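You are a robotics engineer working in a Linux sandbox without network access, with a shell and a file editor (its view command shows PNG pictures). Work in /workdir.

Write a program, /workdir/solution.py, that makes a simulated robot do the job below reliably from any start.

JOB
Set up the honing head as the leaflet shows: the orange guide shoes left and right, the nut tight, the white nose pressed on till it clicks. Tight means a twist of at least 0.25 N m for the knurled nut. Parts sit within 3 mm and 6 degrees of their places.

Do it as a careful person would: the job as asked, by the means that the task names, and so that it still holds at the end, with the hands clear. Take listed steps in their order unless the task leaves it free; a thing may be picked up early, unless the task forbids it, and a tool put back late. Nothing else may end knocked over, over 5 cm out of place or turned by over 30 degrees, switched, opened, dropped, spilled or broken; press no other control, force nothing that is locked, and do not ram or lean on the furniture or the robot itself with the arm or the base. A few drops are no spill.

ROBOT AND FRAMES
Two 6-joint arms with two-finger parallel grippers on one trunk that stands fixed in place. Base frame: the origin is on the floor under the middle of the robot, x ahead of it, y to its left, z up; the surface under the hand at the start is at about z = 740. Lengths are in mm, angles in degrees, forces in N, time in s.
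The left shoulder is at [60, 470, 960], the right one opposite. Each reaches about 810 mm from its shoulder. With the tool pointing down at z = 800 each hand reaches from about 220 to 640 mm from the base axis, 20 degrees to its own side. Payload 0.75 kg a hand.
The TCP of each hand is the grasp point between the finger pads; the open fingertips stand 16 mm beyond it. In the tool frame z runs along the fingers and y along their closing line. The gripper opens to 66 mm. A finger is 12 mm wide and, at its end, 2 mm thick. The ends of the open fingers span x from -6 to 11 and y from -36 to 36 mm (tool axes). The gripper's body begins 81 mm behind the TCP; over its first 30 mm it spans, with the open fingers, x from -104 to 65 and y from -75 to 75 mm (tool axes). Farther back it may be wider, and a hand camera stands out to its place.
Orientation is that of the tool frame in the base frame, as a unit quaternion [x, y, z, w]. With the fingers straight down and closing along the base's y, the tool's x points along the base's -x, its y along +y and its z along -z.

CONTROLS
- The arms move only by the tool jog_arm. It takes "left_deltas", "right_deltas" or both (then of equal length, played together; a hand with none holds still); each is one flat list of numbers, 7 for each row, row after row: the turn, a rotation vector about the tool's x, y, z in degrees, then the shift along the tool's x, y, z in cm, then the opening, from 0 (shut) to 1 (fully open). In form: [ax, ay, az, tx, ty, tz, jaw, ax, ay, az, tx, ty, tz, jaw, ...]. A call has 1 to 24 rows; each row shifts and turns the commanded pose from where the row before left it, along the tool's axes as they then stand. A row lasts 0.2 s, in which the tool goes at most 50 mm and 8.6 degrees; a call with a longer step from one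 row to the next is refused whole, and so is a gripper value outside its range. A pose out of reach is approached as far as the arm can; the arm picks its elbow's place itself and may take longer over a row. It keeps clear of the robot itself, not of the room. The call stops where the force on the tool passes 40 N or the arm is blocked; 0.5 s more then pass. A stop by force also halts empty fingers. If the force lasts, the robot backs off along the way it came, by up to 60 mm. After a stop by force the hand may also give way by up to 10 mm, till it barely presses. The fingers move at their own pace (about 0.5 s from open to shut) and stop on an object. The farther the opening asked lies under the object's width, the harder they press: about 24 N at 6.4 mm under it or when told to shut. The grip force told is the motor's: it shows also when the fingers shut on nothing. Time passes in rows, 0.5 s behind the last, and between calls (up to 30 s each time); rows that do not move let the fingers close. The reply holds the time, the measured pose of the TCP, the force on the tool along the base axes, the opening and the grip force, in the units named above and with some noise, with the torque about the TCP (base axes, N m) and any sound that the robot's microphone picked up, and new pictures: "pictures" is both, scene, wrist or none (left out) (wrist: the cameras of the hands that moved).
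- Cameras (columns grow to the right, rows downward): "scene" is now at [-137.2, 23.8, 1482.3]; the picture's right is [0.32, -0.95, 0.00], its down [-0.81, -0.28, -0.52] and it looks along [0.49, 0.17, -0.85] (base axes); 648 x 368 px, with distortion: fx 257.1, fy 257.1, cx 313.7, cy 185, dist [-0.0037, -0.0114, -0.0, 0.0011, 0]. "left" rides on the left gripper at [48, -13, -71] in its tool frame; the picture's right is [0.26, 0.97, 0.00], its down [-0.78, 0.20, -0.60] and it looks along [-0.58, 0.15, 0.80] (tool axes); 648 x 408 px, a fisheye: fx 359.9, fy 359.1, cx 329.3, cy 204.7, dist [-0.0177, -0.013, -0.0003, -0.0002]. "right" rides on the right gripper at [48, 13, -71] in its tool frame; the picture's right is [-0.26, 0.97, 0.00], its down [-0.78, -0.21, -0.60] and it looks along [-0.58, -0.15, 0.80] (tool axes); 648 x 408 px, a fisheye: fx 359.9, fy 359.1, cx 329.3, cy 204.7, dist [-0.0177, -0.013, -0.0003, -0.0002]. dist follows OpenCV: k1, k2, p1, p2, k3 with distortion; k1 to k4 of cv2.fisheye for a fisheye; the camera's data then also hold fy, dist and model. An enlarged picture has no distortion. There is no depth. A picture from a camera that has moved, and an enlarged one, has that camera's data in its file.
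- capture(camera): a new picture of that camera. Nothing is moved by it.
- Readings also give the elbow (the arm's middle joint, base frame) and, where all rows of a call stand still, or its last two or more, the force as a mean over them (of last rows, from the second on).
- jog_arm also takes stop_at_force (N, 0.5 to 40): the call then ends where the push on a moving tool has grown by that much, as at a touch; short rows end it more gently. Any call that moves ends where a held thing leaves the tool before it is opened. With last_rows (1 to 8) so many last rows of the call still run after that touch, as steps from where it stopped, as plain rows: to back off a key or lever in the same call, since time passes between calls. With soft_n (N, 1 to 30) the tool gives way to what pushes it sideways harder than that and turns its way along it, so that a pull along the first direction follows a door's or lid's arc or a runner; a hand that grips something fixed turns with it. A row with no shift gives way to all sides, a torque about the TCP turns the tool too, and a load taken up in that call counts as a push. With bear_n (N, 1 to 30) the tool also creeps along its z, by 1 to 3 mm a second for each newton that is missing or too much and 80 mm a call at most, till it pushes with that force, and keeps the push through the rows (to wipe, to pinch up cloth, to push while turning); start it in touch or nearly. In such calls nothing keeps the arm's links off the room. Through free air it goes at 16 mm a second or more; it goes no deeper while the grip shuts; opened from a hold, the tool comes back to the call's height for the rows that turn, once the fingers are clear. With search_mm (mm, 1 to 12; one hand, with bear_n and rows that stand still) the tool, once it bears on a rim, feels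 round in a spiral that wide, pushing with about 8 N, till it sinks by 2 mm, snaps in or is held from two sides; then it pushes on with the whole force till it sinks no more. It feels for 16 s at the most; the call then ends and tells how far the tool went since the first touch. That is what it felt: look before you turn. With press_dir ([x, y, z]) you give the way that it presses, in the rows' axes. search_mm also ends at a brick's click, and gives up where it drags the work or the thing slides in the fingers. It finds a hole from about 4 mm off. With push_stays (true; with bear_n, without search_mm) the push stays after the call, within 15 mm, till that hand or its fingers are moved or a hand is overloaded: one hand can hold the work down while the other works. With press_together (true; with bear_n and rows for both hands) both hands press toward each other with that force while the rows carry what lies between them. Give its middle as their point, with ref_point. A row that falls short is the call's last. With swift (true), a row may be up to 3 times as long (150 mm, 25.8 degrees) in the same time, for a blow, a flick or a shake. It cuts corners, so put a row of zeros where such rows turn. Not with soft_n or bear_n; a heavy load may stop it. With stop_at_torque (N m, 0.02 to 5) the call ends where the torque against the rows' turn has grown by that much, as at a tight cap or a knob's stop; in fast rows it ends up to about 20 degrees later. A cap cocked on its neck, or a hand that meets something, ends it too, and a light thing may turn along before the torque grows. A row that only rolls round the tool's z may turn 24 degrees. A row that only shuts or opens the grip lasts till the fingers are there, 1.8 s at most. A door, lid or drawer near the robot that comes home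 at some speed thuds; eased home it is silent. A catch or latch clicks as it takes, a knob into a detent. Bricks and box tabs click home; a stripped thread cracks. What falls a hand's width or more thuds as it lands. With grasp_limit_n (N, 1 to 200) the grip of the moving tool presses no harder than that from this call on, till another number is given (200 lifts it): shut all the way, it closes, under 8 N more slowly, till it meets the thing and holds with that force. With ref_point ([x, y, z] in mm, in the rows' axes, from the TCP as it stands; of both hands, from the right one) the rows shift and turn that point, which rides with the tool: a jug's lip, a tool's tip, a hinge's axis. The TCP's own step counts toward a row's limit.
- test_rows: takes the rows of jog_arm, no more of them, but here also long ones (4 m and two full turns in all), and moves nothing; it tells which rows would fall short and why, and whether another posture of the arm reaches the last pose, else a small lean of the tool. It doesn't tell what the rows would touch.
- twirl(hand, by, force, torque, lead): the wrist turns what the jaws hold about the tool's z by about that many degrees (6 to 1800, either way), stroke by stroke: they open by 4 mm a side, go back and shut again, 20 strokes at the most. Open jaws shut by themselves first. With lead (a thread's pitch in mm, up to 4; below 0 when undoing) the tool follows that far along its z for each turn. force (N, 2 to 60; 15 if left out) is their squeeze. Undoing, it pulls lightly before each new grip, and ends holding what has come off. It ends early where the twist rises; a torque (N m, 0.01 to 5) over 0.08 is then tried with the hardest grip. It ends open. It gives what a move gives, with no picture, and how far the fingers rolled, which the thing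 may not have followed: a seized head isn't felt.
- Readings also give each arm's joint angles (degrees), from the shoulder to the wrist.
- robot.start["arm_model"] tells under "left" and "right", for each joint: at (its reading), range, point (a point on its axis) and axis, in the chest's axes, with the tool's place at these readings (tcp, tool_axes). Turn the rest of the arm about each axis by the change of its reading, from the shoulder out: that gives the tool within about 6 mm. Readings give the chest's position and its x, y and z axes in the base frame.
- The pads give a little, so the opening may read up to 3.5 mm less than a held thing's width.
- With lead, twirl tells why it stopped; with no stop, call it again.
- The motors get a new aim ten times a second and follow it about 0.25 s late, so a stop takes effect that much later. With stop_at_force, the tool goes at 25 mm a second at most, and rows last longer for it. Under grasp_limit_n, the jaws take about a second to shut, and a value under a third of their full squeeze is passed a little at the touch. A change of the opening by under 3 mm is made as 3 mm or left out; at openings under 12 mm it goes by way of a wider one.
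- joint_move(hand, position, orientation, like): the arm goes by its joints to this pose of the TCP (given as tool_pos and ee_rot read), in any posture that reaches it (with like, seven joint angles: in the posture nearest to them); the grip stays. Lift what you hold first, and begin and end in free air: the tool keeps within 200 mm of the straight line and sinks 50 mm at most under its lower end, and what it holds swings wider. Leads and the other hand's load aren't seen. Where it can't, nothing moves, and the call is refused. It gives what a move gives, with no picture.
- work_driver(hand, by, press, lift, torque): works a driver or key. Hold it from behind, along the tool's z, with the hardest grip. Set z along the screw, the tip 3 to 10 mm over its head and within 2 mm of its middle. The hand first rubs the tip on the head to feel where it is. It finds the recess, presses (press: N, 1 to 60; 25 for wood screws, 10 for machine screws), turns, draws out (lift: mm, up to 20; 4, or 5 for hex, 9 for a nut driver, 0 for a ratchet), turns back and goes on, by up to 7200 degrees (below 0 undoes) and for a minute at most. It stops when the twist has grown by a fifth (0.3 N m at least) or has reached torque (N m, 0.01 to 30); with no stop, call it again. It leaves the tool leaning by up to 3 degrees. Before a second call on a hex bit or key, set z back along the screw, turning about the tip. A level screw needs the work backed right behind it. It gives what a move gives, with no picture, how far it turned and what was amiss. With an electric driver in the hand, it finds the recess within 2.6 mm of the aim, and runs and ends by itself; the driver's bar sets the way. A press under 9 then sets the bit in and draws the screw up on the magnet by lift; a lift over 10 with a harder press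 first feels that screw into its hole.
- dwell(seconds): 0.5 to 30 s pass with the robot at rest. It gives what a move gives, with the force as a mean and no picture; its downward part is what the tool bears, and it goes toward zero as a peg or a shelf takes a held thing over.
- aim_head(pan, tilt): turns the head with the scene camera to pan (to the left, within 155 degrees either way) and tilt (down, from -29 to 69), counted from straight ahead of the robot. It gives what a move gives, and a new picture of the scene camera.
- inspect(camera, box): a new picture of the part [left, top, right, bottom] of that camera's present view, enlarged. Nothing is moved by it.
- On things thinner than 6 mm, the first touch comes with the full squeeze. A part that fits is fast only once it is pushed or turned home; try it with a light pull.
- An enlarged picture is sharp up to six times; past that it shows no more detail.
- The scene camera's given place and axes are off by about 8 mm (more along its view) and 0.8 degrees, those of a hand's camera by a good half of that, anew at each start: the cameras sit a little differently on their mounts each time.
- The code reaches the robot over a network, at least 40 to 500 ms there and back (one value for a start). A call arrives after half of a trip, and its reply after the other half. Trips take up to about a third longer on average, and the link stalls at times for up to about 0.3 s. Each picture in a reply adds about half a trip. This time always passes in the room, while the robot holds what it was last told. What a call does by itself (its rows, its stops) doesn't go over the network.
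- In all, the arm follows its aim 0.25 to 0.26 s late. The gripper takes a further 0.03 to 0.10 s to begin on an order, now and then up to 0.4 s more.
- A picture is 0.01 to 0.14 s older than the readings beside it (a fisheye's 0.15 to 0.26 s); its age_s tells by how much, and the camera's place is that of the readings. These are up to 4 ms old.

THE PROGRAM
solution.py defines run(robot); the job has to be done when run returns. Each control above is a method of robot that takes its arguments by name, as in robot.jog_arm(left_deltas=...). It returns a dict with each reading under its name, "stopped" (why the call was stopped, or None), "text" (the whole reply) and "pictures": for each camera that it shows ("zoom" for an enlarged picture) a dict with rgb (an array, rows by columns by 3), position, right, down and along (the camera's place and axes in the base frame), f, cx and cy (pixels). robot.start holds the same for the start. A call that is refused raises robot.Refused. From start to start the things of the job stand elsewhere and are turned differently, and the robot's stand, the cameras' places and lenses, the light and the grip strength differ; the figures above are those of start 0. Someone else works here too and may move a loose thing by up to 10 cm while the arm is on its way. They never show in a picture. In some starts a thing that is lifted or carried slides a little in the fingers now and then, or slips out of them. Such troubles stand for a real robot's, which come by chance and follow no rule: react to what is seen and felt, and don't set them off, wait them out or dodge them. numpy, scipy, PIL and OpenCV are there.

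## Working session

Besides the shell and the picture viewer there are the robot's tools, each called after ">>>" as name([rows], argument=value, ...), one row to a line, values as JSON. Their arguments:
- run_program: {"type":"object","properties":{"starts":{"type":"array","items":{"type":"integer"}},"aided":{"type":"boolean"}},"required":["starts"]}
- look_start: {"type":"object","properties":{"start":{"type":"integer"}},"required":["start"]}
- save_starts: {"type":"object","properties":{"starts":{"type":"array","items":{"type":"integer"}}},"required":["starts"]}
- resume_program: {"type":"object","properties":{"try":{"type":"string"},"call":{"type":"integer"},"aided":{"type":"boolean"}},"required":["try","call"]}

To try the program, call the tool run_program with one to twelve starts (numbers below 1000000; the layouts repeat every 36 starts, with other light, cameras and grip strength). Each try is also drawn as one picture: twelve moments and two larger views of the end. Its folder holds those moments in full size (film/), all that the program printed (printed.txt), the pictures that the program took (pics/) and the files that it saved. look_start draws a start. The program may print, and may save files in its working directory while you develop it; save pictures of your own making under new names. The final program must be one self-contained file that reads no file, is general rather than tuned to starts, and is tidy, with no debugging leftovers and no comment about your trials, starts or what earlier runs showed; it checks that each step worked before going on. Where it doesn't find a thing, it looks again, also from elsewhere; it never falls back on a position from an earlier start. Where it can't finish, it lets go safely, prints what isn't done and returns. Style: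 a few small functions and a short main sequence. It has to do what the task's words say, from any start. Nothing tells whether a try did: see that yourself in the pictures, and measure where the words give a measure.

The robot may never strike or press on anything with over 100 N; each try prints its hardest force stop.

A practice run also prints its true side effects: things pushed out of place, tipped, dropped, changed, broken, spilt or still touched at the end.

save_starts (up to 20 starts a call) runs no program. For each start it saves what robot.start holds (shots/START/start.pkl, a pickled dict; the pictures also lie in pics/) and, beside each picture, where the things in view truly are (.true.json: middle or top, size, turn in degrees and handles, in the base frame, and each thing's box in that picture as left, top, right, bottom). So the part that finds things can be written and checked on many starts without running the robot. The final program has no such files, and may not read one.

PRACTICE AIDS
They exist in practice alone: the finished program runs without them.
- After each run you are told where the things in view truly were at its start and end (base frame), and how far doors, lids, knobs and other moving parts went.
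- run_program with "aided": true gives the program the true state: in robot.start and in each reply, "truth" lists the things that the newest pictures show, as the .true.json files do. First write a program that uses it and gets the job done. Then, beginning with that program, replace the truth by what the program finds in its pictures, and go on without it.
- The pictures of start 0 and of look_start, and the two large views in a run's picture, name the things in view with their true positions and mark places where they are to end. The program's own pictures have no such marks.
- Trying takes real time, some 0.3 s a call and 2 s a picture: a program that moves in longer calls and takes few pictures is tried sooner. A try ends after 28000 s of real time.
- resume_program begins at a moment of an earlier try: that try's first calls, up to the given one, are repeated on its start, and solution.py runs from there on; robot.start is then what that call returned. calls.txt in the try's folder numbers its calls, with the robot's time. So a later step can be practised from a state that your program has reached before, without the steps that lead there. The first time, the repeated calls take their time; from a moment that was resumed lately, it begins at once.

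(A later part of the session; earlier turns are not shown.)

```bash
cd /workdir && cat shapes.py arm.py
```

```text
TABLE = 740.0
FLANGE_TOP, SLOT_FOOT, BODY_TOP, NECK_TOP = 40.1, 50.5, 111.4, 133.7
SPRING_TOP, RING_TOP, THREAD_TOP, NOSE_FOOT, STEM_TOP = 96.0, 121.35, 127.3, 144.0, 157.5
STONE_RADIUS = 23.6


def stand_shape():
    """The bolted plate with the slotted body; the origin lies on the table, on the body's axis."""
    s = Shape(1.5)
    s.box(-44.1, 44.1, -60.1, 60.1, 0, 9.6)
    for x in (-34, 34):
        for y in (-49.1, 49.1):
            corners = polar(5.66, np.arange(0, 360, 60)) + [x, y]
            s.block(np.c_[corners, [9.6] * 6], np.c_[corners, [14.15] * 6])
    s.round(21.55, 9.6, 21.55, 34, rims=(0,))
    s.round(30.8, 34, 30.8, FLANGE_TOP)
    s.round(24.55, FLANGE_TOP, 24.55, BODY_TOP, rims=(0,))
    s.round(11.7, BODY_TOP, 11.7, NECK_TOP - 1, rims=(1,))
    s.arc(8.35, NECK_TOP - 0.8)
    half = np.array([(24.3, 3.45, 52), (24.3, 3.45, BODY_TOP), (18.6, 3.45, BODY_TOP),
                     (18.6, 5.42, BODY_TOP), (13.55, 5.42, BODY_TOP)])
    for angle in range(30, 360, 60):
        s.arc(24.55, BODY_TOP, angle + 8.1, angle + 51.9)
        s.line(*apply(spin(angle), np.r_[half, half[::-1] * [1, -1, 1]]))
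    return s


def stone_shape():
    """A stone or shoe, standing on its origin, with its T-head toward +x."""
    s = Shape()
    s.soft_box(-9.1, -1.74, -5.88, 5.88, 0, 59.4, 0.88)
    s.box(-2.25, 5.95, -2.85, 2.85, 0.3, 59.1)
    s.soft_box(5.45, 9.6, -4.86, 4.86, 0.05, 59.35, 0.8)
    return s


def rack_shape():
    s = Shape(1.5)
    s.box(-17.9, 17.9, -130, 130, 0, 20)
    for y in POCKETS:
        s.line(*[(a * 10.4, y + b * 6.9, 20) for a, b in ((1, 1), (1, -1), (-1, -1), (-1, 1), (1, 1))])
    return s


def ring_shape(outer, inner, height, edge, chamfer):
    s = Shape()
    s.ring((outer, edge), (outer, height - edge), (outer - edge, height), (inner + chamfer, height),
           (inner, height - chamfer), (inner, chamfer), (inner + chamfer, 0), (outer - edge, 0))
    return s


def holder_shape():
    s = Shape()
    s.box(-20.2, 20.2, -45.6, 45.6, 0, 30)
    for y in HOLES:
        s.line(*np.c_[polar(8.7, np.arange(0, 361, 10)) + [0, y], [30] * 37])
    return s


def spring_shape():
    s = Shape()
    turns = np.linspace(-8.45, 0, 250)
    heights = np.interp(turns, [-8, -0.45], [0.9, 44.6])
    s.wires.append((np.c_[polar(6.41, 170 + 360 * turns), heights], 0.95, 0))
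    return s


def cone_shape():
    s = Shape()
    s.round(4.96, 0, 7.94, 11.84, rims=(0,))
    for lower, upper in (((7.94, 11.84), (7.94, 45.63)), ((7.94, 45.63), (7.44, 46.13)),
                         ((4.95, 46.13), (4.95, 60.5)), ((4.95, 60.5), (3.96, 61.5))):
        s.round(*lower, *upper, rims=(1,))
    return s


def nose_shape():
    s = Shape()
    s.round(13, 0, 13, 17.4)
    s.round(13, 17.4, 7, 25.8, rims=(1,))
    return s


def fingers_shape(width):
    """Both fingers; the origin lies midway between their tips."""
    s = Shape()
    for side in (-1, 1):
        tip, root = ([(x, side * (width / 2 + y), z) for x, y in ((x0, y0), (x1, y0), (x1, y1), (x0, y1))]
                     for x0, x1, y0, y1, z in ((-5, 5, 0, 1.65, 0), (-26.2, 17.1, 6, 27.6, -60)))
        s.block(tip, root, edges=False)
        s.line(root[0], *tip[:3], root[2])
    return s


def palm_shape():
    """The gripper's body and its camera, in the same frame as the fingers."""
    s = Shape(8)
    s.box(-109, 60, -75, 75, -127, -97)
    s.box(30, 62, -35, 35, -97, -77)
    s.box(-50, 50, -50, 50, -260, -127)
    return s


POCKETS, HOLES = np.arange(112.5, -113, -45), (-22.4, 22.4)
STAND, STONE, RACK, HOLDER = stand_shape(), stone_shape(), rack_shape(), holder_shape()
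BLACK, RED = ring_shape(29.65, 25.13, 10, 0.5, 1.2), ring_shape(28.73, 12.14, 9.94, 0.48, 1.49)
NUT = ring_shape(19.72, 12.06, 12.92, 0.28, 1.18)
SPRING, CONE, NOSE, PALM = spring_shape(), cone_shape(), nose_shape(), palm_shape()


PLAY = np.radians([0.28, 0.85, 0.5, 0.1, 0.13, 0.32])
JITTER = np.radians([0.08, 0.13, 0.22, 0.25, 0.25, 0.25])
MOUNT = shift(2, 0, 16.3)
TOUCH = 5.5
SCATTER = np.r_[np.zeros((1, 3)), np.random.default_rng(0).normal(size=(1500, 3))]


class Trouble(Exception):
    """A step didn't work."""


class Stopped(Trouble):
    """The robot ended a move early."""


def rows_between(A, B, stride):
    way = gap(A, B)
    n = int(max(size(way[:3]) / stride, np.degrees(size(way[3:])) / 8)) + 1
    return [moved(A, way * (i + 1) / n) for i in range(n)]


class Arm:
    """One arm. Poses are true poses of the hand: the point midway between the fingertips."""

    JOINTS = [0, 1, 3, 4, 5, 6]

    def __init__(self, robot, side):
        self.robot, self.side = robot, side
        model, chest = robot.start["arm_model"][side], np.array(robot.start["chest position"])
        self.rest = np.array(model["at"])[self.JOINTS]
        self.limits = np.array(model["range"])[self.JOINTS]
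        self.points = np.array(model["point"])[self.JOINTS] + chest
        self.axes = np.array(model["axis"])[self.JOINTS]
        self.tool = pose(ortho(np.array(model["tool_axes"]).T), model["tcp"] + chest)
        self.shoulder = self.points[1]
        self.heard = []
        self.note(robot.start)
        self.lens = robot.start["pictures"][side]
        self.wrist = inv(camera_pose(self.lens)) @ self.read
        self.eye = inv(self.wrist @ MOUNT)
        self.command, self.slack, self.jaw = self.read, np.zeros(6), 66.0
        self.bias = np.zeros(12)
        self.doubt = np.diag(np.r_[np.radians([1, 1, 1, 2, 2.5, 4]), 10, 10, 6, np.radians([1, 1, 1])] ** 2)
        self.last_sight, self.held = self.read, None

    def note(self, reply):
        self.reply = reply
        self.read = pose(Rotation.from_quat(reply[self.side + "_ee_rot"]).as_matrix(),
                         reply[self.side + "_tool_pos"])
        self.joints = np.array(reply[self.side + "_joint angles"])[self.JOINTS]
        self.width = reply[self.side + "_grip_width"]
        self.heard += [line for line in reply["text"].splitlines() if line.startswith("heard")]
        self.push = (reply.get(self.side + "_mean force") or reply[self.side + "_wrist_force"])[2]

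    def forward(self, joints):
        """The hand's pose by the arm's model, and how it changes with each joint."""
        T, axes, points = np.eye(4), [], []
        for axis, point, angle in zip(self.axes, self.points, np.radians(joints - self.rest)):
            axes.append(T[:3, :3] @ axis)
            points.append(apply(T, point))
            T = T @ twist(np.r_[0, 0, 0, axis * angle], point)
        T = T @ self.tool @ MOUNT
        return T, np.c_[np.cross(axes, T[:3, 3] - points), axes].T

    def solve(self, goal, joints):
        """Joint angles for a hand pose, and by how many degrees they keep off limits and singularities."""
        scale = np.array([1, 1, 1, 200, 200, 200])
        for _ in range(30):
            T, J = self.forward(joints)
            miss, J = gap(T, goal) * scale, J * scale[:, None]
            if size(miss) < 0.1:
                room = np.minimum(joints - self.limits[:, 0], self.limits[:, 1] - joints).min()
                return joints, min(room, joints[2] - 21, joints[4] - 8)
            step = np.degrees(np.linalg.solve(J.T @ J + 4 * np.eye(6), J.T @ miss))
            joints = np.clip(joints + step * min(1, 20 / np.abs(step).max()), *self.limits.T)
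        return joints, -size(miss) - 20

    def room(self, *goals):
        """By how many degrees the joints keep off limits and singularities at all these poses."""
        rooms = []
        for goal in goals:
            goal = shift(*-self.bias[6:9]) @ goal
            way = goal[:3, 3] - 216 * goal[:3, 2] - self.shoulder
            if size(way) > 612:
                return 612 - size(way) - 20
            waist = self.rest[0] + self.axes[0, 2] * (heading(way) - heading(self.points[4] - self.shoulder))
            roll = (heading(goal[:, 1]) - 90 - heading(way) + 180) % 360 - 180
            rooms.append(self.solve(goal, np.array([waist, 35, 75, 0, 60, -roll]))[1])
        return min(rooms)

    def within_reach(self, goal):
        """The goal, drawn toward the shoulder as far as the arm needs."""
        inward = np.r_[polar(5, heading(self.shoulder - goal[:3, 3]))[0], 0]
        while size(goal[:3, 3] - 216 * goal[:3, 2] - self.bias[6:9] - self.shoulder) > 592 and size((goal[:3, 3] - self.shoulder)[:2]) > 300:
            goal = shift(*inward) @ goal
        return goal

    def slopes(self, joints):
        return np.c_[self.forward(joints)[1], np.eye(6)]

    @property
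    def hand(self):
        return moved(self.read @ MOUNT, self.slopes(self.joints) @ self.bias)

    def reading_for(self, goal):
        """What the motors read when the hand truly is at goal."""
        joints = self.solve(goal, self.joints)[0]
        return moved(goal, -self.slopes(joints) @ self.bias) @ inv(MOUNT)

    def jog(self, path, hold=2, **options):
        """Send the commanded tool through the given poses, a row each, and keep track of the joints' play."""
        joints, hand, poses = self.joints, self.read @ MOUNT, [self.command] + path
        steps = np.array([gap(A, B) for A, B in zip(poses, path)] + [np.zeros(6)] * hold)
        rows = [[*np.degrees(step[3:] @ T[:3, :3]), *step[:3] @ T[:3, :3] / 10, self.jaw / 66]
                for step, T in zip(steps, poses + poses[-1:] * hold)]
        for first in range(0, len(rows), 24):
            deltas = np.round(rows[first:first + 24], 5).ravel().tolist()
            self.note(self.robot.jog_arm(**{self.side + "_deltas": deltas}, **options))
            if self.reply["stopped"]:
                self.command, self.slack = self.read, np.zeros(6)
                raise Stopped(self.reply["stopped"])
        J = self.forward(self.joints)[1]
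        turns = [np.linalg.solve(J, gap(A @ MOUNT, B @ MOUNT)) for A, B in zip(poses, path)]
        if np.abs(steps[:, 3:]).max() < 1e-6 and np.abs(steps).sum() < 40:
            turned = np.radians(self.joints - joints)
            turned += np.linalg.pinv(J[:3]) @ (gap(hand, self.read @ MOUNT)[:3] - J[:3] @ turned)
            lag = self.slack + sum(turns) - turned
            sure = (turned * np.sign(lag) > JITTER) | (np.abs(lag) > PLAY)
            self.slack = lag - 0.7 * sure * (lag - np.sign(lag) * PLAY)
            self.command = poses[-1]
        else:
            for turn in turns:
                self.slack = np.clip(self.slack + turn, -PLAY, PLAY)
            self.command = self.ideal()
        return self.reply

    def ideal(self):
        return moved(self.read @ MOUNT, self.forward(self.joints)[1] @ self.slack) @ inv(MOUNT)

    def line(self, target, stride):
        path, joints = rows_between(self.command, target, stride), self.joints
        for T in path:
            joints, room = self.solve(T @ MOUNT, joints)
            if room < -6:
                raise Trouble(f"the {self.side} hand can't reach {T[:3, 3].round()}")
        return path

    def move(self, goal, stride=35, hold=2):
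        """Go straight to a pose through free air, to within a few millimetres."""
        self.command, goal = self.ideal(), self.reading_for(goal) @ MOUNT
        J = self.forward(self.solve(goal, self.joints)[0])[1]
        turns = np.linalg.solve(J, gap(self.read @ MOUNT, goal))
        slack = np.clip(self.slack + 8 * turns, -PLAY, PLAY)
        return self.jog(self.line(moved(goal, J @ slack) @ inv(MOUNT), stride), hold)

    def sweep(self, goals, **options):
        """Go through poses that lie a row apart."""
        self.command, path = self.ideal(), []
        joints, slack, last = self.joints, self.slack, self.read @ MOUNT
        for goal in goals:
            goal = self.reading_for(goal) @ MOUNT
            joints = self.solve(goal, joints)[0]
            J = self.forward(joints)[1]
            slack = np.clip(slack + 2 * np.linalg.solve(J, gap(last, goal)), -PLAY, PLAY)
            path.append(moved(goal, J @ slack) @ inv(MOUNT))
            last = goal
        steps = zip([self.command] + path, path)
        return self.jog([T for A, B in steps for T in rows_between(A, B, 35)], **options)

    def creep(self, way, point=(0, 0, 0)):
        """Shift a point that rides with the hand by a short way, allowing for the joints' play."""
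        J = self.forward(self.joints)[1]
        effect = J[:3] + np.cross(J[3:].T, self.hand[:3, :3] @ point).T
        drive, step = np.linalg.inv(J)[:, :3], np.array(way, float)
        for radius in (10, 4, 1.5, 0.5, 0.15):
            steps = step + radius * SCATTER
            lag, cost = self.slack + steps @ drive.T, 0.001 * (steps ** 2).sum(1)
            cost += 0.15 * (np.degrees(steps @ drive[2]) ** 2)
            for doubt, weight in ((-0.4, 0.3), (-0.1, 1), (0.2, 0.1)):
                far = PLAY * (1 + doubt)
                turns = lag - np.clip(lag, -np.where(self.slack > 0, far, PLAY), np.where(self.slack > 0, PLAY, far))
                cost += weight * ((turns @ effect.T - way) ** 2 @ [1, 1, 0.3])
            step = steps[np.argmin(cost)]
        self.jog([shift(*step * part) @ self.command for part in (0.5, 1)])

    def miss(self, goal, point):
        return apply(goal, point) - apply(self.hand, point)

    def settle(self, goal, across=1.0, height=1.5, point=(0, 0, 0)):
        """Bring a point that rides with the hand to where goal has it, through free air."""
        for _ in range(8):
            miss = self.miss(goal, point)
            if size(miss[:2]) < across and abs(miss[2]) < height:
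                return True
            if self.push > TOUCH:
                break
            self.creep(miss, point)
        return False

    def lower(self, goal, stride, point=(0, 0, 0), force=TOUCH):
        """Sink to the goal's height, keeping over it; False if something holds the hand up before."""
        for _ in range(int(12 - 1.5 * self.miss(goal, point)[2] / stride)):
            miss = self.miss(goal, point)
            if miss[2] > -0.8:
                return True
            if self.push > force:
                break
            self.creep([*np.clip(miss[:2], -2, 2), np.clip(miss[2], -stride, -1.5)], point)
        return False

    def rise(self, goal, stride):
        """Rise to the goal's height, keeping under it."""
        for _ in range(12):
            miss = self.miss(goal, (0, 0, 0))
            if miss[2] > 1.5:
                self.creep([*np.clip(miss[:2], -2, 2), min(miss[2], stride)])

    def unload(self):
        """Take back the push that the hand has built up."""
        for _ in range(4):
            if self.push > TOUCH - 1:
                self.jog(rows_between(self.command, shift(z=1.6 * (self.push - 1)) @ self.command, 30))

    def grip(self, width, force=200):
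        self.jaw = width
        self.jog([], 1, grasp_limit_n=force)

    def picture(self, points, margin):
        """An enlarged picture of some points and of what lies within margin (mm) of them."""
        v = apply(inv(self.hand @ self.eye), points)
        off = np.arctan2(np.hypot(v[:, :1], v[:, 1:2]), v[:, 2:])
        pixels = [self.lens["cx"], self.lens["cy"]] + self.lens["f"] * off * unit(v[:, :2])
        border = self.lens["f"] * margin / np.linalg.norm(v, axis=1, keepdims=True)
        frame = np.array([648, 408])
        low = np.clip((pixels - border).min(0), 0, frame - 60)
        high = np.clip((pixels + border).max(0), low + 60, frame)
        box = [int(x) for x in (*low, *high)]
        picture = Picture(self.robot.inspect(camera=self.side, box=box)["pictures"]["zoom"])
        self.read = picture.T @ self.wrist
        picture.T = self.hand @ self.eye
        picture.cover = [(fingers_shape(self.width), self.hand)]
        return picture

    def calibrate(self):
        """Find where the camera sits, from how it sees the fingertips."""
        self.grip(30)
        self.jog([], 2)
        picture = self.picture(apply(self.hand, [[0, 0, -10]]), 36)
        (fingers, hand), picture.cover = picture.cover[0], []
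        guesses = [shift(*depth * picture.T[:3, 2]) @ hand for depth in (-8, 0, 8)]
        seen, score = best(locate([picture], fingers, T, T[:3, 3], belief(6, 0.5), 18) for T in guesses)
        if score < 0.7:
            raise Trouble(f"the {self.side} camera doesn't make out its fingers")
        self.eye = inv(seen) @ picture.T

    def sight(self, picture, shape, place, others=()):
        """Learn from a fixed thing in a new picture where the hand truly is; corrects the picture too."""
        way = gap(self.last_sight, self.read)
        far = min(1, size(way[:3]) / 250 + size(way[3:]) / 2 + 0.04)
        doubt = self.doubt + np.diag(np.r_[np.zeros(6), [5 * far] * 3, [np.radians(0.7 * far)] * 3] ** 2)
        H, hand = self.slopes(self.joints), self.hand
        spread = H @ doubt @ H.T
        radius, angle = (2.5 * np.sqrt(np.diag(spread)[k:k + 3].max()) for k in (0, 3))
        turns = (0, -4, 4, -8, 8) if angle > 0.08 else (0,)
        for depths in ((0,), (-radius / 2, 0, radius / 2)):
            seen, score = locate([picture], shape, place, hand[:3, 3], np.linalg.inv(spread),
                                 np.clip(radius, 2 + 3 * len(depths), 40), others, turns, depths)
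            if score > 0.62:
                break
        else:
            return False
        gain = doubt @ H.T @ np.linalg.inv(spread)
        self.bias = self.bias + gain @ gap(hand, place @ inv(seen) @ hand)
        self.doubt = doubt - gain @ (spread - np.linalg.inv(belief(0.3, 0.2))) @ gain.T
        self.last_sight = self.read
        change = place @ inv(seen)
        picture.T = change @ picture.T
        picture.cover[0] = (picture.cover[0][0], change @ hand)
        return True
```

```bash
cd /workdir && cat cell.py
```

```text
class Part:
    """A loose part. It is held at the height hold, enters at the height entry, and belongs at seat on the stand."""

    def __init__(self, name, shape, seat, entry, hold, width, skin=None, colour=None):
        self.name, self.shape, self.seat, self.entry = name, shape, seat, entry
        self.hold, self.width, self.skin, self.colour = hold, width, skin, colour
        self.round = shape is not STONE
        self.tip = [0, 0, 0] if self.round else [4.5, 0, 0]
        self.pose = self.fixture = None

    def grip(self, turn, tilt):
        """The hand's pose in the part's frame."""
        if self.round or turn % 180:
            return aim(turn, tilt, [0, 0, self.hold])
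        return aim(turn, tilt, [-5.5, 0, self.hold - 1])

    def grips(self, tilts=(25, 30, 35)):
        return [self.grip(turn, tilt) for turn in range(0, 360, 15 if self.round else 90) for tilt in tilts]

    def across(self, grip):
        return 18.8 if not self.round and abs(grip[0, 1]) > 0.7 else self.width

    def opening(self, grip, gap=8):
        return min(66, self.across(grip) + 2 * gap)

    def has_colour(self, picture, T):
        change = np.log(picture.colour(apply(T, self.skin)) / self.colour)
        return np.ptp(change) < 0.35 and abs(change.mean()) < 0.45


def apart(a, A, b, B):
    """About how far two shapes at their poses are from each other."""
    rough = size(apply(A, a.middle) - apply(B, b.middle)) - 0.8 * (a.span + b.span)
    if rough > 30:
        return rough
    return min(a.distance(apply(inv(A) @ B, b.cloud)), b.distance(apply(inv(B) @ A, a.cloud)))


def upright(T):
    return shift(*T[:3, 3]) @ spin(heading(T[:, 0]))


def search(picture, shape, yaws=(0,), accept=lambda T: True):
    """Where a shape stands on the table in front of the robot, or None."""
    found = []
    for yaw in yaws:
        guess = shift(460, 0, TABLE) @ spin(yaw)
        for T in candidates(picture, shape, guess, np.eye(3, 2) * [0.55, 1], 440, count=20 // len(yaws)):
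            if accept(T):
                found.append(refine([picture], shape, T, T, T[:3, 3], belief([10, 10, 3], [0.3, 0.3, 6]), (), (2, 1, 1)))
    T, score = best(found)
    return shift(*T[:2, 3], TABLE) @ spin(heading(T[:, 0])) if score > 0.7 else None


class Cell:
    """The robot, and what it knows about the things in front of it."""

    def __init__(self, robot):
        self.robot = robot
        self.left, self.right = self.arms = Arm(robot, "left"), Arm(robot, "right")
        self.stand = self.rack = self.holder = None
        self.parts = []

    def things(self, *but):
        fixed = [(STAND, self.stand), (RACK, self.rack), (HOLDER, self.holder)]
        loose = [(part.shape, part.pose) for part in self.parts if part not in but]
        return [(shape, T) for shape, T in fixed + loose if T is not None and shape not in but]

    def clearance(self, hand, opening, part):
        """How near the open gripper comes to anything but the part."""
        gripper = (fingers_shape(opening), PALM)
        near = [apart(a, hand, b, T) for a in gripper for b, T in self.things(part)]
        return min(near + [apply(hand, PALM.cloud)[:, 2].min() - TABLE - 10])

    def ease(self, arm, part, T, grip):
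        """How easily the hand gets at a part that stands at T; below zero it can't."""
        hand = T @ grip
        room = arm.room(hand, hand @ shift(z=-90), shift(z=45) @ hand)
        return room if room < 0 else min(room, 1.5 * self.clearance(hand, part.opening(grip), part) - 3, 20)

    def travel(self, arm, goal, height=205):
        """Go up, across at the given height over the table, and down."""
        for T in (arm.hand, goal):
            if T[2, 3] < TABLE + height - 10:
                arm.move(arm.within_reach(shift(z=TABLE + height - T[2, 3]) @ T), hold=0)
        arm.move(goal)

    def park(self, arm):
        side = np.sign(arm.shoulder[1])
        goal = aim(-10 * side, 0, [280, 440 * side, TABLE + 200])
        if size(arm.hand[:3, 3] - goal[:3, 3]) > 40:
            self.travel(arm, goal)

    def overview(self):
        """The table as the head sees it, with the arms out of the way."""
        for arm in self.arms:
            self.park(arm)
        view = self.robot.aim_head(pan=0, tilt=50)["pictures"]["scene"]
        half = view["f"] * np.array([0.46, 0.26])
        centre = np.array([view["cx"], view["cy"]])
        box = [int(x) for x in np.r_[centre - half, centre + half]]
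        return Picture(self.robot.inspect(camera="scene", box=box)["pictures"]["zoom"])

    def find(self, picture, part):
        def accept(T):
            free = all(apart(part.shape, shift(z=3) @ T, *thing) > -3 for thing in self.things(part))
            return part.has_colour(picture, T) and free
        part.pose = search(picture, part.shape, accept=accept)

    def look(self, arm, part, radius):
        """See where a part that isn't in the hand lies."""
        middle = apply(part.pose, part.shape.middle)
        picture = arm.picture(middle, part.shape.span + 2 * radius + 10)
        T, score = locate([picture], part.shape, part.pose, middle, belief(radius / 2, [1, 1, 0.5 if part.round else 5]),
                          radius, self.things(part), depths=(-radius / 2, 0, radius / 2))
        if score < 0.4:
            raise Trouble(f"the {part.name} isn't where it was")
        part.pose = T

    def look_held(self, arm, part):
        """See how the part sits in the fingers."""
        guess = arm.hand @ arm.held
        picture = arm.picture(apply(guess, part.shape.middle), part.shape.span + 25)
        hand = arm.hand
        T, score = locate([picture], part.shape, hand @ arm.held, hand[:3, 3], belief(3, 3), 6, self.things(part), depths=(-4, 0, 4))
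        if score < 0.4:
            raise Trouble(f"the {part.name} isn't seen in the fingers")
        arm.held, part.pose = inv(hand) @ T, T

    def pick(self, arm, part, grip):
        arm.jaw = part.opening(grip)
        self.travel(arm, part.pose @ grip @ shift(z=-90))
        if part.fixture:
            shape, T = (RACK, self.rack) if part.fixture == "rack" else (HOLDER, self.holder)
            arm.sight(arm.picture(apply(part.pose, [0, 0, 20]), 170), shape, T, self.things(shape))
        self.look(arm, part, 8 if part.fixture else 25)
        arm.move(part.pose @ grip @ shift(z=-36))
        self.look(arm, part, 6)
        arm.move(shift(z=10) @ part.pose @ grip)
        arm.settle(shift(z=9) @ part.pose @ grip, 1.2, 3)
        arm.lower(part.pose @ grip, 3.5)
        self.look(arm, part, 4)
        arm.settle(part.pose @ grip, 1.0, 1.5)
        arm.held = inv(arm.hand) @ part.pose
        arm.grip(0)
        print('gripped', part.name, arm.width, arm.reply[arm.side + '_grasp_force'], inv(arm.held)[:3, 3])
        if not -4.5 < arm.width - part.across(grip) < 1.5:
            raise Trouble(f"the fingers missed the {part.name}")
        if part.fixture:
            arm.rise(shift(z=30) @ arm.hand, 6)
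        arm.move(shift(z=45) @ arm.hand, stride=8)
        part.fixture = None
        self.look_held(arm, part)
        print('held', inv(arm.held)[:3, 3], np.degrees(gap(grip, inv(arm.held))[3:]), arm.width)

    def set_down(self, arm, part, place):
        """Stand the part that is in the hand on the table."""
        self.travel(arm, shift(z=25) @ place @ inv(arm.held))
        self.look_held(arm, part)
        goal = place @ inv(arm.held)
        arm.move(shift(z=10) @ goal)
        if arm.lower(shift(z=-15) @ goal, 2.5, arm.held[:3, 3]):
            raise Trouble(f"the table isn't felt under the {part.name}")
        print('down', (arm.hand @ arm.held)[:3, 3], lean(arm.hand @ arm.held))
        part.pose = shift(*(arm.hand @ arm.held)[:2, 3], TABLE) @ spin(heading((arm.hand @ arm.held)[:, 0]))
        arm.grip(part.opening(inv(arm.held), 10))
        arm.held = None
        arm.move(shift(z=40) @ arm.hand, 10)

    def watch(self, part):
        """Measure the part in the left hand against the stand, with both hands' cameras."""
        left, pictures = self.left, []
        for arm in (self.right, left):
            guess = left.hand @ left.held
            picture = arm.picture(apply(guess, [0, 0, 0]), 140)
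            if arm is not left:
                picture.cover += [(fingers_shape(left.width), left.hand), (PALM, left.hand)]
            if arm.sight(picture, STAND, self.stand, [(part.shape, guess)] + self.things(part, STAND)):
                pictures.append(picture)
        hand = left.hand
        for picture in pictures:
            T, score = locate([picture], part.shape, hand @ left.held, hand[:3, 3], belief(1.5, [2, 2, 2]), 4, self.things(part))
            g = gap(self.stand @ part.seat, T); print('    single', g[:3], np.degrees(g[3:]))
        T, score = locate(pictures, part.shape, hand @ left.held, hand[:3, 3], belief(1.5, [2, 2, 2]), 4, self.things(part))
        g = gap(self.stand @ part.seat, T); print('    joint ', g[:3], np.degrees(g[3:]))
        left.held, part.pose = inv(hand) @ T, T

    def over(self, part, z, held=None, azimuth=-40):
        """The left hand's pose that holds the part over its seat, at a height over the table."""
        grip = inv(self.left.held if held is None else held)
        T = self.stand @ shift(z=z - part.seat[2, 3]) @ part.seat
        if part.round:
            T = T @ spin(azimuth - heading((T @ grip)[:, 2]))
        return T @ grip

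    def thread(self, part):
        """Bring the part's lower end down past the rim at its entry."""
        left, entry = self.left, part.entry
        self.watch(part)
        left.move(self.over(part, entry + 8))
        for attempt in range(10):
            self.watch(part)
            tip = apply(left.held, part.tip)
            left.lower(self.over(part, entry + 2), 3, tip)
            left.settle(self.over(part, entry + 1.8), 0.35, 1.3, tip)
            if left.lower(self.over(part, entry - 5), 2.5, tip):
                return
            self.watch(part)
            left.move(self.over(part, entry + 6))
        raise Trouble(f"the {part.name} doesn't go in")

    def vantage(self, part):
        """Bring the right hand's camera to where it sees the seat and is out of the left hand's way."""
        right = self.right
        lefts = [self.over(part, z) for z in (part.entry + 40, part.entry, part.entry - 35)]

        def merit(view):
            azimuth, back = view
            T = self.stand @ aim(azimuth, 38, [0, 0, BODY_TOP]) @ shift(x=5, z=-back)
            near = min(apart(a, T, b, hand) for a in (PALM, fingers_shape(66))
                       for b in (PALM, fingers_shape(40)) for hand in lefts)
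            return min(near - 25, 2 * right.room(T) - 10, 0) - 0.05 * back - 0.05 * abs(azimuth - 60), T
        right.jaw = 66
        m, goal = max(map(merit, product((45, 60, 75, 90, 105), (175, 200, 225))), key=lambda pair: pair[0])
        print('vantage', m, heading(goal[:, 2]), goal[:3, 3])
        self.travel(right, goal @ shift(z=-30))
        right.move(goal)
        right.sight(right.picture(apply(self.stand, [0, 0, 70]), 170), STAND, self.stand, self.things(STAND))

    def seat_grips(self, part):
        """The grips with which the left hand can bring the part to its seat, the easiest first."""
        def room(grip):
            return min(10, self.left.room(*[self.over(part, part.entry + z, inv(grip)) for z in (35, 0, -25)]))
        if part.round:
            return part.grips((30,))
        return [max(part.grips((25, 30, 35, 40)), key=lambda grip: room(grip) + 0.1 * lean(grip))]

    def meeting(self, part, grips):
        """A free place where the right hand can stand the part, and the left take it."""
        spots = [(x, y) for x in range(280, 460, 20) for y in range(-160, 101, 20)]
        spots.sort(key=lambda spot: size(np.subtract(spot, (370, -20))))
        held = inv(self.right.held)
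        for spot in spots:
            T = shift(*spot, TABLE)
            if min(apart(part.shape, T, *thing) for thing in self.things(part)) > 40:
                def ease(T):
                    return min(self.ease(self.right, part, T, held), max(self.ease(self.left, part, T, g) for g in grips))
                T = max((T @ spin(yaw) for yaw in range(0, 360, 15)), key=ease)
                print('meeting', spot, heading(T[:, 0]), ease(T))
                if ease(T) > 8:
                    return T
        raise Trouble(f"there is no free place to hand the {part.name} over")

    def fetch(self, part):
        """Get the part into the left hand, by way of the right one where need be."""
        left, right = self.arms
        grips = self.seat_grips(part)
        print('seat grip', part.name, heading(grips[0][:, 2]), 180 - lean(grips[0]))
        if max(self.ease(left, part, part.pose, grip) for grip in grips) < 4:
            grip = max(part.grips(), key=lambda grip: self.ease(right, part, part.pose, grip) + 0.1 * lean(grip))
            print('right grip', heading(grip[:, 2]), 180 - lean(grip), self.ease(right, part, part.pose, grip))
            self.park(left)
            self.pick(right, part, grip)
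            self.set_down(right, part, self.meeting(part, grips))
        self.park(right)
        self.pick(left, part, max(grips, key=lambda grip: self.ease(left, part, part.pose, grip)
                                  - 0.02 * abs(heading((part.pose @ grip)[:, 2]) + 40)))

    def insert(self, part):
        left = self.left
        self.thread(part)
        opening = part.opening(inv(left.held), 5)
        depth = next(z for z in np.arange(part.seat[2, 3] + 1, part.entry)
                     if self.clearance(self.over(part, z), opening, part) > 2.5)
        print('depth', depth)
        left.lower(self.over(part, depth), 6, apply(left.held, part.tip), 10)
        left.grip(opening)
        left.held, part.pose = None, self.stand @ part.seat
        left.rise(shift(z=15) @ left.hand, 6)
        left.move(shift(z=50) @ left.hand, 15)


def make_parts():
    stones = [Part("guide shoe" if abs(angle) == 90 else "stone", STONE,
                   spin(angle + 180) @ shift(-STONE_RADIUS, 0, SLOT_FOOT), BODY_TOP, 49, 11.6)
              for angle in (90, -90, 30, -30, 150, -150)]
    return [Part("black ring", BLACK, shift(z=FLANGE_TOP), BODY_TOP, 4.5, 59.5, circle(27.5, 10), (0.45, 0.45, 0.46)),
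            *stones,
            Part("spring", SPRING, shift(z=SLOT_FOOT), NECK_TOP, 38, 15),
            Part("feed cone", CONE, shift(z=SPRING_TOP), NECK_TOP, 52, 10),
            Part("red ring", RED, shift(z=BODY_TOP), NECK_TOP, 4.5, 58, circle(21, 10), (1.15, 0.35, 0.28)),
            Part("nut", NUT, shift(z=BODY_TOP + 10), NECK_TOP, 5, 39.5, circle(16, 13), (1.26, 1.02, 0.43)),
            Part("nose", NOSE, shift(z=SHOULDER), STEM_TOP, 8, 26, circle(5, 25), (1.6, 1.55, 1.48))]


def survey(cell):
    for arm in cell.arms:
        cell.park(arm)
        arm.calibrate()
    picture = cell.overview()
    cell.stand = search(picture, STAND, range(-20, 21, 10))
    cell.rack = search(picture, RACK, range(-10, 11, 5))
    cell.holder = search(picture, HOLDER, range(-20, 21, 10))
    cell.parts = make_parts()
    for part in cell.parts:
        if part.colour:
            cell.find(picture, part)
    pockets = [cell.rack @ shift(y=y, z=4) for y in POCKETS]
    face = [(-9.3, y, z) for y in (-2, 0, 2) for z in (30, 40, 50)]
    pockets.sort(key=lambda T: -np.divide(*picture.colour(apply(T, face))[:2]))
    for part, T in zip(cell.parts[1:7], pockets):
        part.pose, part.fixture = T, "rack"
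    for part, y in zip(cell.parts[7:9], HOLES[::-1]):
        part.pose, part.fixture = cell.holder @ shift(y=y, z=4), "holder"
```

```bash
cd /workdir && cat dbg.py ck.py dev.py mont.py; cat old/e16.py
```

```text
import time, pickle, os
import builtins
_out = open('log.txt', 'w', buffering=1)
say = builtins.print
def print(*a): builtins.print(*a, file=_out)
np.set_printoptions(precision=2, suppress=True, linewidth=200)
_locate, _count = locate, [0]
def overlay(pic, items):
    im = (255 * (pic.rgb / 255) ** 0.7).astype(np.uint8)
    for (shape, T, others), c in zip(items, [(255, 0, 255), (0, 255, 255), (255, 255, 0)] * 5):
        P, _ = pic.visible(shape, T, others)
        for u in pic.project(apply(T, P))[0] if len(P) else []:
            cv2.circle(im, tuple(int(a) for a in np.round(u * 16)), 13, c, -1, cv2.LINE_AA, 4)
    return im
def locate(pictures, shape, guess, about, information, radius, others=(), turns=(0,), depths=(0,)):
    t = time.process_time()
    T, score = _locate(pictures, shape, guess, about, information, radius, others, turns, depths)
    _count[0] += 1
    name = next((k for k, v in globals().items() if v is shape), getattr(shape, 'name', '?'))
    print(f'  L{_count[0]} {name} s={score:.2f} r={radius:.0f} d={apply(T @ inv(guess), about) - about} w={np.degrees(gap(guess, T)[3:])} {time.process_time() - t:.1f}s')
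    pickle.dump(dict(name=name, T=T, pics=[dict(T=p.T, k=p.k, h=int(p.rgb.sum()), cover=[(getattr(a, 'width', None), b) for a, b in p.cover]) for p in pictures],
                     others=[(next(k for k, v in globals().items() if v is a), b) for a, b in others]), open(f'L{_count[0]:03d}.pkl', 'wb'))
    for k, pic in enumerate(pictures):
        cv2.imwrite(f'L{_count[0]:03d}{"abc"[k]}.jpg', overlay(pic, [(shape, T, others)])[..., ::-1], [1, 88])
    return T, score
_jog = Arm.jog
VERBOSE = [False]
LOG = []
def jog(self, path, hold=2, **options):
    c0, r0, s0 = self.command, self.read, self.slack
    r = _jog(self, path, hold, **options)
    c = (path or [c0])[-1]
    LOG.append(dict(side=self.side, t=r['t'], c0=c0, c=c, r0=r0, read=self.read, q=self.joints, s0=s0, n=len(path), F=r[self.side + '_wrist_force'], M=r[self.side + '_moment'], w=self.width))
    if r['stopped'] or VERBOSE[0]:
        print(f"    {self.side[0]} #{self.robot.n} at {self.hand[:3, 3].round(1)} cmd {gap(c0, c)[:3].round(1)} s {(self.slack / PLAY).round(1)} F {r[self.side + '_wrist_force']} {self.push} w {self.width}", r['stopped'] or '')
    return r
Arm.jog = jog
_settle = Arm.settle
def settle(self, goal, *a, **k):
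    t = self.reply['t']; n = self.robot.n
    ok = _settle(self, goal, *a, **k)
    g = gap(self.hand, goal)
    print(f"  settle {self.side[0]} {ok} calls {self.robot.n - n} #{self.robot.n} miss {g[:3]} {np.degrees(g[3:]).round(1)} q {self.joints.round()}")
    return ok
Arm.settle = settle
_lower = Arm.lower
def lower(self, goal, *a, **k):
    n = self.robot.n
    ok = _lower(self, goal, *a, **k)
    g = gap(self.hand, goal)
    print(f"  lower {self.side[0]} {ok} calls {self.robot.n - n} #{self.robot.n} miss {g[:3]} {np.degrees(g[3:]).round(1)} push {self.push}")
    return ok
Arm.lower = lower
class Counting:
    def __init__(s, robot): s._r = robot; s.n = 0; s.start = robot.start; s.Refused = robot.Refused; s.truth = {}
    def __getattr__(s, name):
        def f(**k):
            s.n += 1
            r = getattr(s._r, name)(**k); s.last = r
            return r
        return f
def truth(robot, name):
    t = robot.start['truth']
    return [x for x in (t if isinstance(t, list) else t['things']) if x['name'] == name]
def plain(o):
    return {k: v for k, v in o.__dict__.items() if v is None or isinstance(v, (np.ndarray, float, int, bool, str))}
def checkpoint(cell, tag):
    st = {k: v for k, v in cell.robot.start.items() if k != 'pictures'}
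    st['pictures'] = {k: {a: b for a, b in v.items() if a != 'rgb'} for k, v in cell.robot.start['pictures'].items()}
    d = dict(n=cell.robot.n, start=st, cell=plain(cell), arms=[plain(a) for a in cell.arms], parts=[plain(p) for p in cell.parts])
    pickle.dump(d, open(f'ck_{tag}.pkl', 'wb')); print('CHECKPOINT', tag, 'call', cell.robot.n, 't', cell.robot.last['t'] if 't' in cell.robot.last else '')
def restore(robot, blob):
    import base64, zlib
    d = pickle.loads(zlib.decompress(base64.b64decode(blob)))
    now = robot.start; robot.start = d['start']; robot.n = d['n']
    cell = Cell(robot); cell.__dict__.update(d['cell'])
    for a, s in zip(cell.arms, d['arms']): a.__dict__.update(s); a.reply = now
    cell.parts = make_parts()
    for q, p in zip(cell.parts, d['parts']):
        q.pose = p['pose']; q.fixture = p.get('fixture', 'rack' if q.shape is STONE else 'holder' if q.shape in (SPRING, CONE) else None)
    return cell
_init, _k = Picture.__init__, [0]
def init(self, data):
    _init(self, data); self.k = _k[0]; _k[0] += 1
Picture.__init__ = init
_fs = fingers_shape
def fingers_shape(width):
    s = _fs(width); s.width = width; return s
import sys,base64,zlib,pickle
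b=open(sys.argv[1],'rb').read()
open('/workdir/state.py','w').write('\nSTATE = '+repr(base64.b64encode(zlib.compress(b)).decode())+'\n');print('call',pickle.loads(b)['n'])
import json,glob,pickle,sys
from PIL import Image
for f in ('kin.py','vis.py','shapes.py'): exec(open('/workdir/'+f).read())
np.set_printoptions(precision=2,suppress=True,linewidth=200)
def loadpic(p):
    d=json.load(open(p.replace('.png','.json')));d['rgb']=np.array(Image.open(p).convert('RGB'));return Picture(d)
def draw(pic,items,up=1,others=()):
    im=cv2.resize(pic.rgb,None,fx=up,fy=up,interpolation=cv2.INTER_CUBIC)
    for (shape,T),c in zip(items,[(255,0,255),(0,255,255),(255,255,0),(0,255,0)]*5):
        P,_=pic.visible(shape,T,[o for o in list(items)+list(others) if o[1] is not T])
        if len(P):
            for u in (pic.project(apply(T,P))[0]+0.5)*up-0.5: cv2.circle(im,tuple(np.round(u*16).astype(int)),12,c,-1,cv2.LINE_AA,4)
    return im
def sheet(out,ims,cols=3,scale=1):
    ims=[cv2.resize(i,None,fx=scale,fy=scale,interpolation=cv2.INTER_AREA) for i in ims]
    h=max(i.shape[0] for i in ims);w=max(i.shape[1] for i in ims);M=np.zeros((h*((len(ims)+cols-1)//cols),w*cols,3),np.uint8)
    for k,i in enumerate(ims): M[k//cols*h:k//cols*h+i.shape[0],k%cols*w:k%cols*w+i.shape[1]]=i
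    Image.fromarray(M).save(out)
def fitdims(build,dims,free,views,widths=(6,4,3,2,1.5,1,1),info=None,prior=1.0):
    """views: list of [picture,T]; joint fit of poses and dims"""
    dims=dict(dims);info=belief(30,10) if info is None else info
    for width in widths:
      for it in range(2):
        n=len(free)+6*len(views);H=np.zeros((n,n));g=np.zeros(n);H[:len(free),:len(free)]=np.eye(len(free))/prior**2;sc=[]
        for i,(pic,T) in enumerate(views):
            kw=getattr(pic,'kw',{})
            if i==0 or kw: S=build(**{**dims,**kw});Sd=[build(**{**dims,**kw,k:dims[k]+0.004}) for k in free]
            eye=apply(inv(T),pic.T[:3,3]);P,t=S.edges(eye);W=apply(T,P)
            keep=pic.inside(pic.project(W)[0])&~S.hides(eye,P,-0.12)
            for o,at in pic.cover: keep&=~o.hides(apply(inv(at),pic.T[:3,3]),apply(inv(at),W),0.3)
            D=[(s.edges(eye)[0][keep]-P[keep])/0.004@T[:3,:3].T if len(s.edges(eye)[0])==len(P) else 0*P[keep] for s in Sd]
            W=W[keep];px,v=pic.project(W);N=pic.normals(W,t[keep]@T[:3,:3].T);miss,st=pic.steps(px,N,int(2.5*width)+4)
            like=st*np.exp(-.5*(miss/width)**2);sh=like/(like.sum(1,keepdims=True)+.15)
            sl=(np.c_[N,-(N*v[:,:2]).sum(1)/v[:,2]]*pic.f/v[:,2:])@pic.T[:3,:3].T
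            J=np.c_[np.array([(d*sl).sum(1) for d in D]).reshape(len(free),len(W)).T,sl,np.cross(W-T[:3,3],sl)]
            ix=np.r_[np.arange(len(free)),len(free)+6*i+np.arange(6)]
            H[np.ix_(ix,ix)]+=(J.T*sh.sum(1))@J/width**2;g[ix]+=J.T@(sh*miss).sum(1)/width**2
            H[np.ix_(ix[-6:],ix[-6:])]+=info
            sc.append((st*np.exp(-.5*(miss/1.5)**2)).max(1).mean())
        x=np.linalg.solve(H,g)*1.3
        for k,d in zip(free,x): dims[k]+=d
        for i,v in enumerate(views): v[1]=twist(x[len(free)+6*i:][:6],v[1][:3,3])@v[1]
    print({k:round(float(v),2) for k,v in dims.items()},np.array(sc))
    return dims
def fitmulti(build,dims,free,groups,widths=(4,3,2,1.5,1,1,1),prior=1.0,its=2):
    """groups: list of [pictures,T,others]; one pose for each group"""
    dims=dict(dims);info=belief(30,10);nf=len(free)
    for width in widths:
      for it in range(its):
        n=nf+6*len(groups);H=np.zeros((n,n));g=np.zeros(n);H[:nf,:nf]=np.eye(nf)/prior**2;sc=[]
        S=build(**dims);Sd=[build(**{**dims,k:dims[k]+0.002}) for k in free]
        for i,(pics,T,others) in enumerate(groups):
          ix=np.r_[np.arange(nf),nf+6*i+np.arange(6)];H[np.ix_(ix[-6:],ix[-6:])]+=info
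          for pic in pics:
            eye=apply(inv(T),pic.T[:3,3]);P,t=S.edges(eye);W=apply(T,P)
            keep=pic.inside(pic.project(W)[0])&~S.hides(eye,P,-0.12)
            for o,at in [*pic.cover,*others]: keep&=~o.hides(apply(inv(at),pic.T[:3,3]),apply(inv(at),W),0.3)
            D=[(s.edges(eye)[0][keep]-P[keep])/0.002@T[:3,:3].T if len(s.edges(eye)[0])==len(P) else 0*P[keep] for s in Sd]
            W=W[keep];px,v=pic.project(W);N=pic.normals(W,t[keep]@T[:3,:3].T);miss,st=pic.steps(px,N,int(2.5*width)+4)
            like=st*np.exp(-.5*(miss/width)**2);sh=like/(like.sum(1,keepdims=True)+.15)
            sl=(np.c_[N,-(N*v[:,:2]).sum(1)/v[:,2]]*pic.f/v[:,2:])@pic.T[:3,:3].T
            J=np.c_[np.array([(d*sl).sum(1) for d in D]).reshape(nf,len(W)).T,sl,np.cross(W-T[:3,3],sl)]
            H[np.ix_(ix,ix)]+=(J.T*sh.sum(1))@J/width**2;g[ix]+=J.T@(sh*miss).sum(1)/width**2
            sc.append((st*np.exp(-.5*(miss/1.5)**2)).max(1).mean())
        x=np.linalg.solve(H,g)*1.3
        for k,d in zip(free,x): dims[k]+=d
        for i,v in enumerate(groups): v[1]=twist(x[nf+6*i:][:6],v[1][:3,3])@v[1]
    print({k:round(float(v),2) for k,v in dims.items()},np.array(sc))
    return dims
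def loadfit(run,n):
    """pictures, pose, others of a locate call"""
    d=pickle.load(open(f'{run}/L{n:03d}.pkl','rb')); files=sorted(glob.glob(run+'/pics/*_zoom.png'),key=lambda f:int(f.split('/')[-1].split('_')[0])); pics=[]
    for q in d['pics']:
        p=loadpic(files[q['k']+1]) if 'h' not in q else next(p for p in (loadpic(f) for f in files[q['k']:q['k']+3]) if int(p.rgb.sum())==q['h']); p.T=q['T']; p.cover=[(PALM if w is None else fingers_shape(w),T) for w,T in q['cover']]; pics.append(p)
    return [pics,d['T'],[(globals()[a],T) for a,T in d['others']]]
import sys
from PIL import Image, ImageDraw
def mont(out, files, cols=2, scale=1.0):
    ims=[Image.open(f).convert('RGB') for f in files]
    ims=[i.resize((int(i.width*scale),int(i.height*scale)),Image.LANCZOS) for i in ims]
    w=max(i.width for i in ims);h=max(i.height for i in ims)
    rows=(len(ims)+cols-1)//cols
    M=Image.new('RGB',(w*cols,h*rows))
    for k,i in enumerate(ims):
        ImageDraw.Draw(i).text((2,2),files[k].split('/')[-1],fill=(255,255,0))
        M.paste(i,((k%cols)*w,(k//cols)*h))
    M.save(out)
if __name__=='__main__':
    mont(sys.argv[1],sys.argv[4:],int(sys.argv[2]),float(sys.argv[3]))


def align(cell, part):
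    L = cell.left
    cell.watch(part)
    L.move(cell.over(part, part.entry + 8))
    cell.watch(part)
    tip = apply(L.held, part.tip)
    L.lower(cell.over(part, part.entry + 2), 3, tip)
    L.settle(cell.over(part, part.entry + 1.8), 0.5, 1.3, tip)
    L.lower(cell.over(part, part.seat[2, 3] - 10), 2.5, tip)
    cell.watch(part)


def axis_torque(cell):
    L = cell.left; r = L.reply
    F = np.array(r['left_wrist_force']); M = np.array(r['left_moment'])
    tcp = apply(L.hand, [0, 0, -16])
    return M[2] + np.cross(tcp - cell.stand[:3, 3], F)[2] / 1000


def nut_height(cell, part):
    L = cell.left
    pic = L.picture(apply(cell.stand, [0, 0, 115]), 130)
    L.sight(pic, STAND, cell.stand, cell.things(STAND))
    T, s = locate([pic], part.shape, part.pose, part.pose[:3, 3], belief([1, 1, 3], [2, 2, 0.1]), 5, cell.things(part))
    g = gap(cell.stand, T); print('    nut at', g[:3], np.degrees(g[3:5]), s)
    part.pose = T
    return g[2]


def run(robot):
    robot = Counting(robot)
    cell = Cell(robot); survey(cell); L, R = cell.arms
    VERBOSE[0] = True
    for k in (7, 8, 9, 10, 11):
        part = cell.parts[k]
        for attempt in range(3):
            try:
                cell.fetch(part); break
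            except Trouble as t:
                print('TROUBLE', t)
                for a in cell.arms: a.jaw = 66
                cell.find(cell.overview(), part); print(part.pose[:3, 3])
        cell.travel(L, cell.over(part, 156 if k < 9 else 180), 205 if k < 9 else 215)
        cell.vantage(part)
        checkpoint(cell, f'hover{k}')
        if k < 10:
            cell.insert(part)
        if k == 10:
            align(cell, part)
            z = part.pose[2, 3] - cell.stand[2, 3]
            cell.park(R)
            def hand(a, dz=0): return shift(*cell.stand[:2, 3], cell.stand[2, 3] + z + 6 + dz) @ aim(a, 32)
            a0 = -40
            for stroke in range(45):
                r = L.sweep([hand(a, -2 if stroke == 0 else -0.4) for a in np.arange(a0 - 7.5, -86, -7.5)], stop_at_torque=0.3)
                print('STROKE', stroke, heading(L.hand[:, 2]), 'T', axis_torque(cell), r['left_wrist_force'], r['left_moment'], L.width, r['stopped'], [l for l in r['text'].split('\n') if 'sound' in l or 'hear' in l])
                if r['stopped']: print(r['text'])
                L.grip(54); L.held = None
                if stroke < 3 or stroke % 4 == 0 or r['stopped']: z = nut_height(cell, part)
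                if r['stopped'] and z < 122.5: break
                a0 = 5
                L.sweep([hand(a) for a in np.arange(-77.5, 6, 7.5)])
                if stroke < 2: z = nut_height(cell, part)
                L.settle(hand(a0), 2, 1.5)
                L.grip(0)
            L.move(shift(z=60) @ L.hand, 15)
        if k == 11:
            align(cell, part)
            for f in (10, 20, 28):
                r = L.jog([], 20, bear_n=f, soft_n=3, press_dir=[float(v) for v in -L.read[2, :3]])
                print(f, r['text'])
                cell.watch(part)
                if 'click' in r['text']: break
            L.grip(44); L.held = None; L.jog([], 2)
            L.move(shift(z=50) @ L.hand, 15)
        R.picture(apply(cell.stand, [0, 0, 130]), 100)
        L.picture(apply(cell.stand, [0, 0, 130]), 100)
        checkpoint(cell, f'done{k}')
```

View /workdir/start0/pics/000_scene.png

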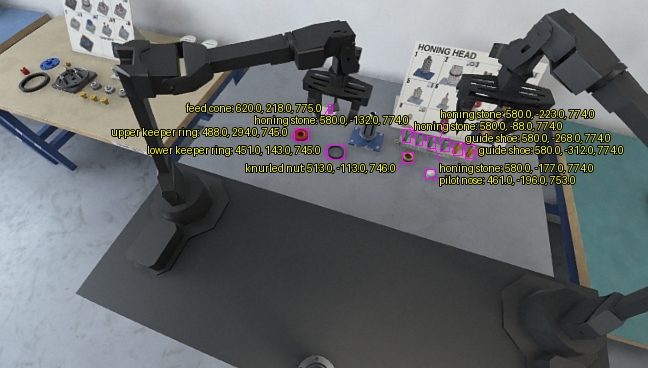

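```bash
cd /workdir && ls runs | tail -8; ls runs/024* | head -30; ls runs/024*/* | head -20; cat shots/0/pics/000_scene.true.json | head -60
```

```text
020_start3
021_start3
022_start3
023_start3
023_start5
024_start0
024_start3
024_start7
runs/024_start0:
L001.pkl
L001a.jpg
L002.pkl
L002a.jpg
L003.pkl
L003a.jpg
L004.pkl
L004a.jpg
L005.pkl
L005a.jpg
L006.pkl
L006a.jpg
L007.pkl
L007a.jpg
L008.pkl
L008a.jpg
L009.pkl
L009a.jpg
L010.pkl
L010a.jpg
L011.pkl
L011a.jpg
L012.pkl
L012a.jpg
L013.pkl
L013a.jpg
L014.pkl
L014a.jpg
L015.pkl
runs/024_start0/L001.pkl
runs/024_start0/L001a.jpg
runs/024_start0/L002.pkl
runs/024_start0/L002a.jpg
runs/024_start0/L003.pkl
runs/024_start0/L003a.jpg
runs/024_start0/L004.pkl
runs/024_start0/L004a.jpg
runs/024_start0/L005.pkl
runs/024_start0/L005a.jpg
runs/024_start0/L006.pkl
runs/024_start0/L006a.jpg
runs/024_start0/L007.pkl
runs/024_start0/L007a.jpg
runs/024_start0/L008.pkl
runs/024_start0/L008a.jpg
runs/024_start0/L009.pkl
runs/024_start0/L009a.jpg
runs/024_start0/L010.pkl
runs/024_start0/L010a.jpg
{"time_s": 0.0, "things": [{"name": "lower keeper ring", "centre": [451.0, 143.0, 745.0], "size": [60.0, 59.0, 10.0], "yaw": -109.0, "tilt": 0, "foot_top_z": [740.0, 750.0], "box": [327, 145, 344, 159]}, {"name": "honing stone", "centre": [580.0, -88.0, 774.0], "size": [19.0, 12.0, 60.0], "yaw": -180.0, "tilt": 0, "foot_top_z": [744.0, 804.0], "box": [402, 129, 410, 142]}, {"name": "honing stone", "centre": [580.0, -132.0, 774.0], "size": [19.0, 12.0, 60.0], "yaw": -180.0, "tilt": 0, "foot_top_z": [744.0, 804.0], "box": [415, 133, 422, 145]}, {"name": "honing stone", "centre": [580.0, -177.0, 774.0], "size": [19.0, 12.0, 60.0], "yaw": -180.0, "tilt": 0, "foot_top_z": [744.0, 804.0], "box": [427, 136, 435, 148]}, {"name": "honing stone", "centre":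 [580.0, -223.0, 774.0], "size": [19.0, 12.0, 60.0], "yaw": -180.0, "tilt": 0, "foot_top_z": [744.0, 804.0], "box": [440, 138, 449, 151]}, {"name": "guide shoe", "centre": [580.0, -268.0, 774.0], "size": [19.0, 12.0, 60.0], "yaw": -180.0, "tilt": 0, "foot_top_z": [744.0, 804.0], "box": [453, 142, 462, 155]}, {"name": "guide shoe", "centre": [580.0, -312.0, 774.0], "size": [19.0, 12.0, 60.0], "yaw": -180.0, "tilt": 0, "foot_top_z": [744.0, 804.0], "box": [465, 145, 475, 158]}, {"name": "return spring", "centre": [620.0, 262.0, 767.0], "size": [15.0, 15.0, 46.0], "yaw": -90.0, "tilt": 0, "foot_top_z": [744.0, 790.0]}, {"name": "feed cone", "centre": [620.0, 218.0, 775.0], "size": [16.0, 16.0, 62.0], "yaw": -90.0, "tilt": 0, "foot_top_z": [744.0, 806.0], "box": [328, 104, 332, 113]}, {"name": "upper keeper ring", "centre": [488.0, 294.0, 745.0], "size": [58.0, 58.0, 10.0], "yaw": -80.0, "tilt": 0, "foot_top_z": [740.0, 750.0], "box": [294, 128, 308, 141]}, {"name": "knurled nut", "centre": [513.0, -113.0, 746.0], "size": [40.0, 40.0, 13.0], "yaw": -67.0, "tilt": 0, "foot_top_z": [740.0, 753.0], "box": [402, 152, 413, 162]}, {"name": "pilot nose", "centre": [461.0, -196.0, 753.0], "size": [26.0, 26.0, 26.0], "yaw": -75.0, "tilt": 0, "foot_top_z": [740.0, 766.0], "box": [425, 169, 435, 179]}]}
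```

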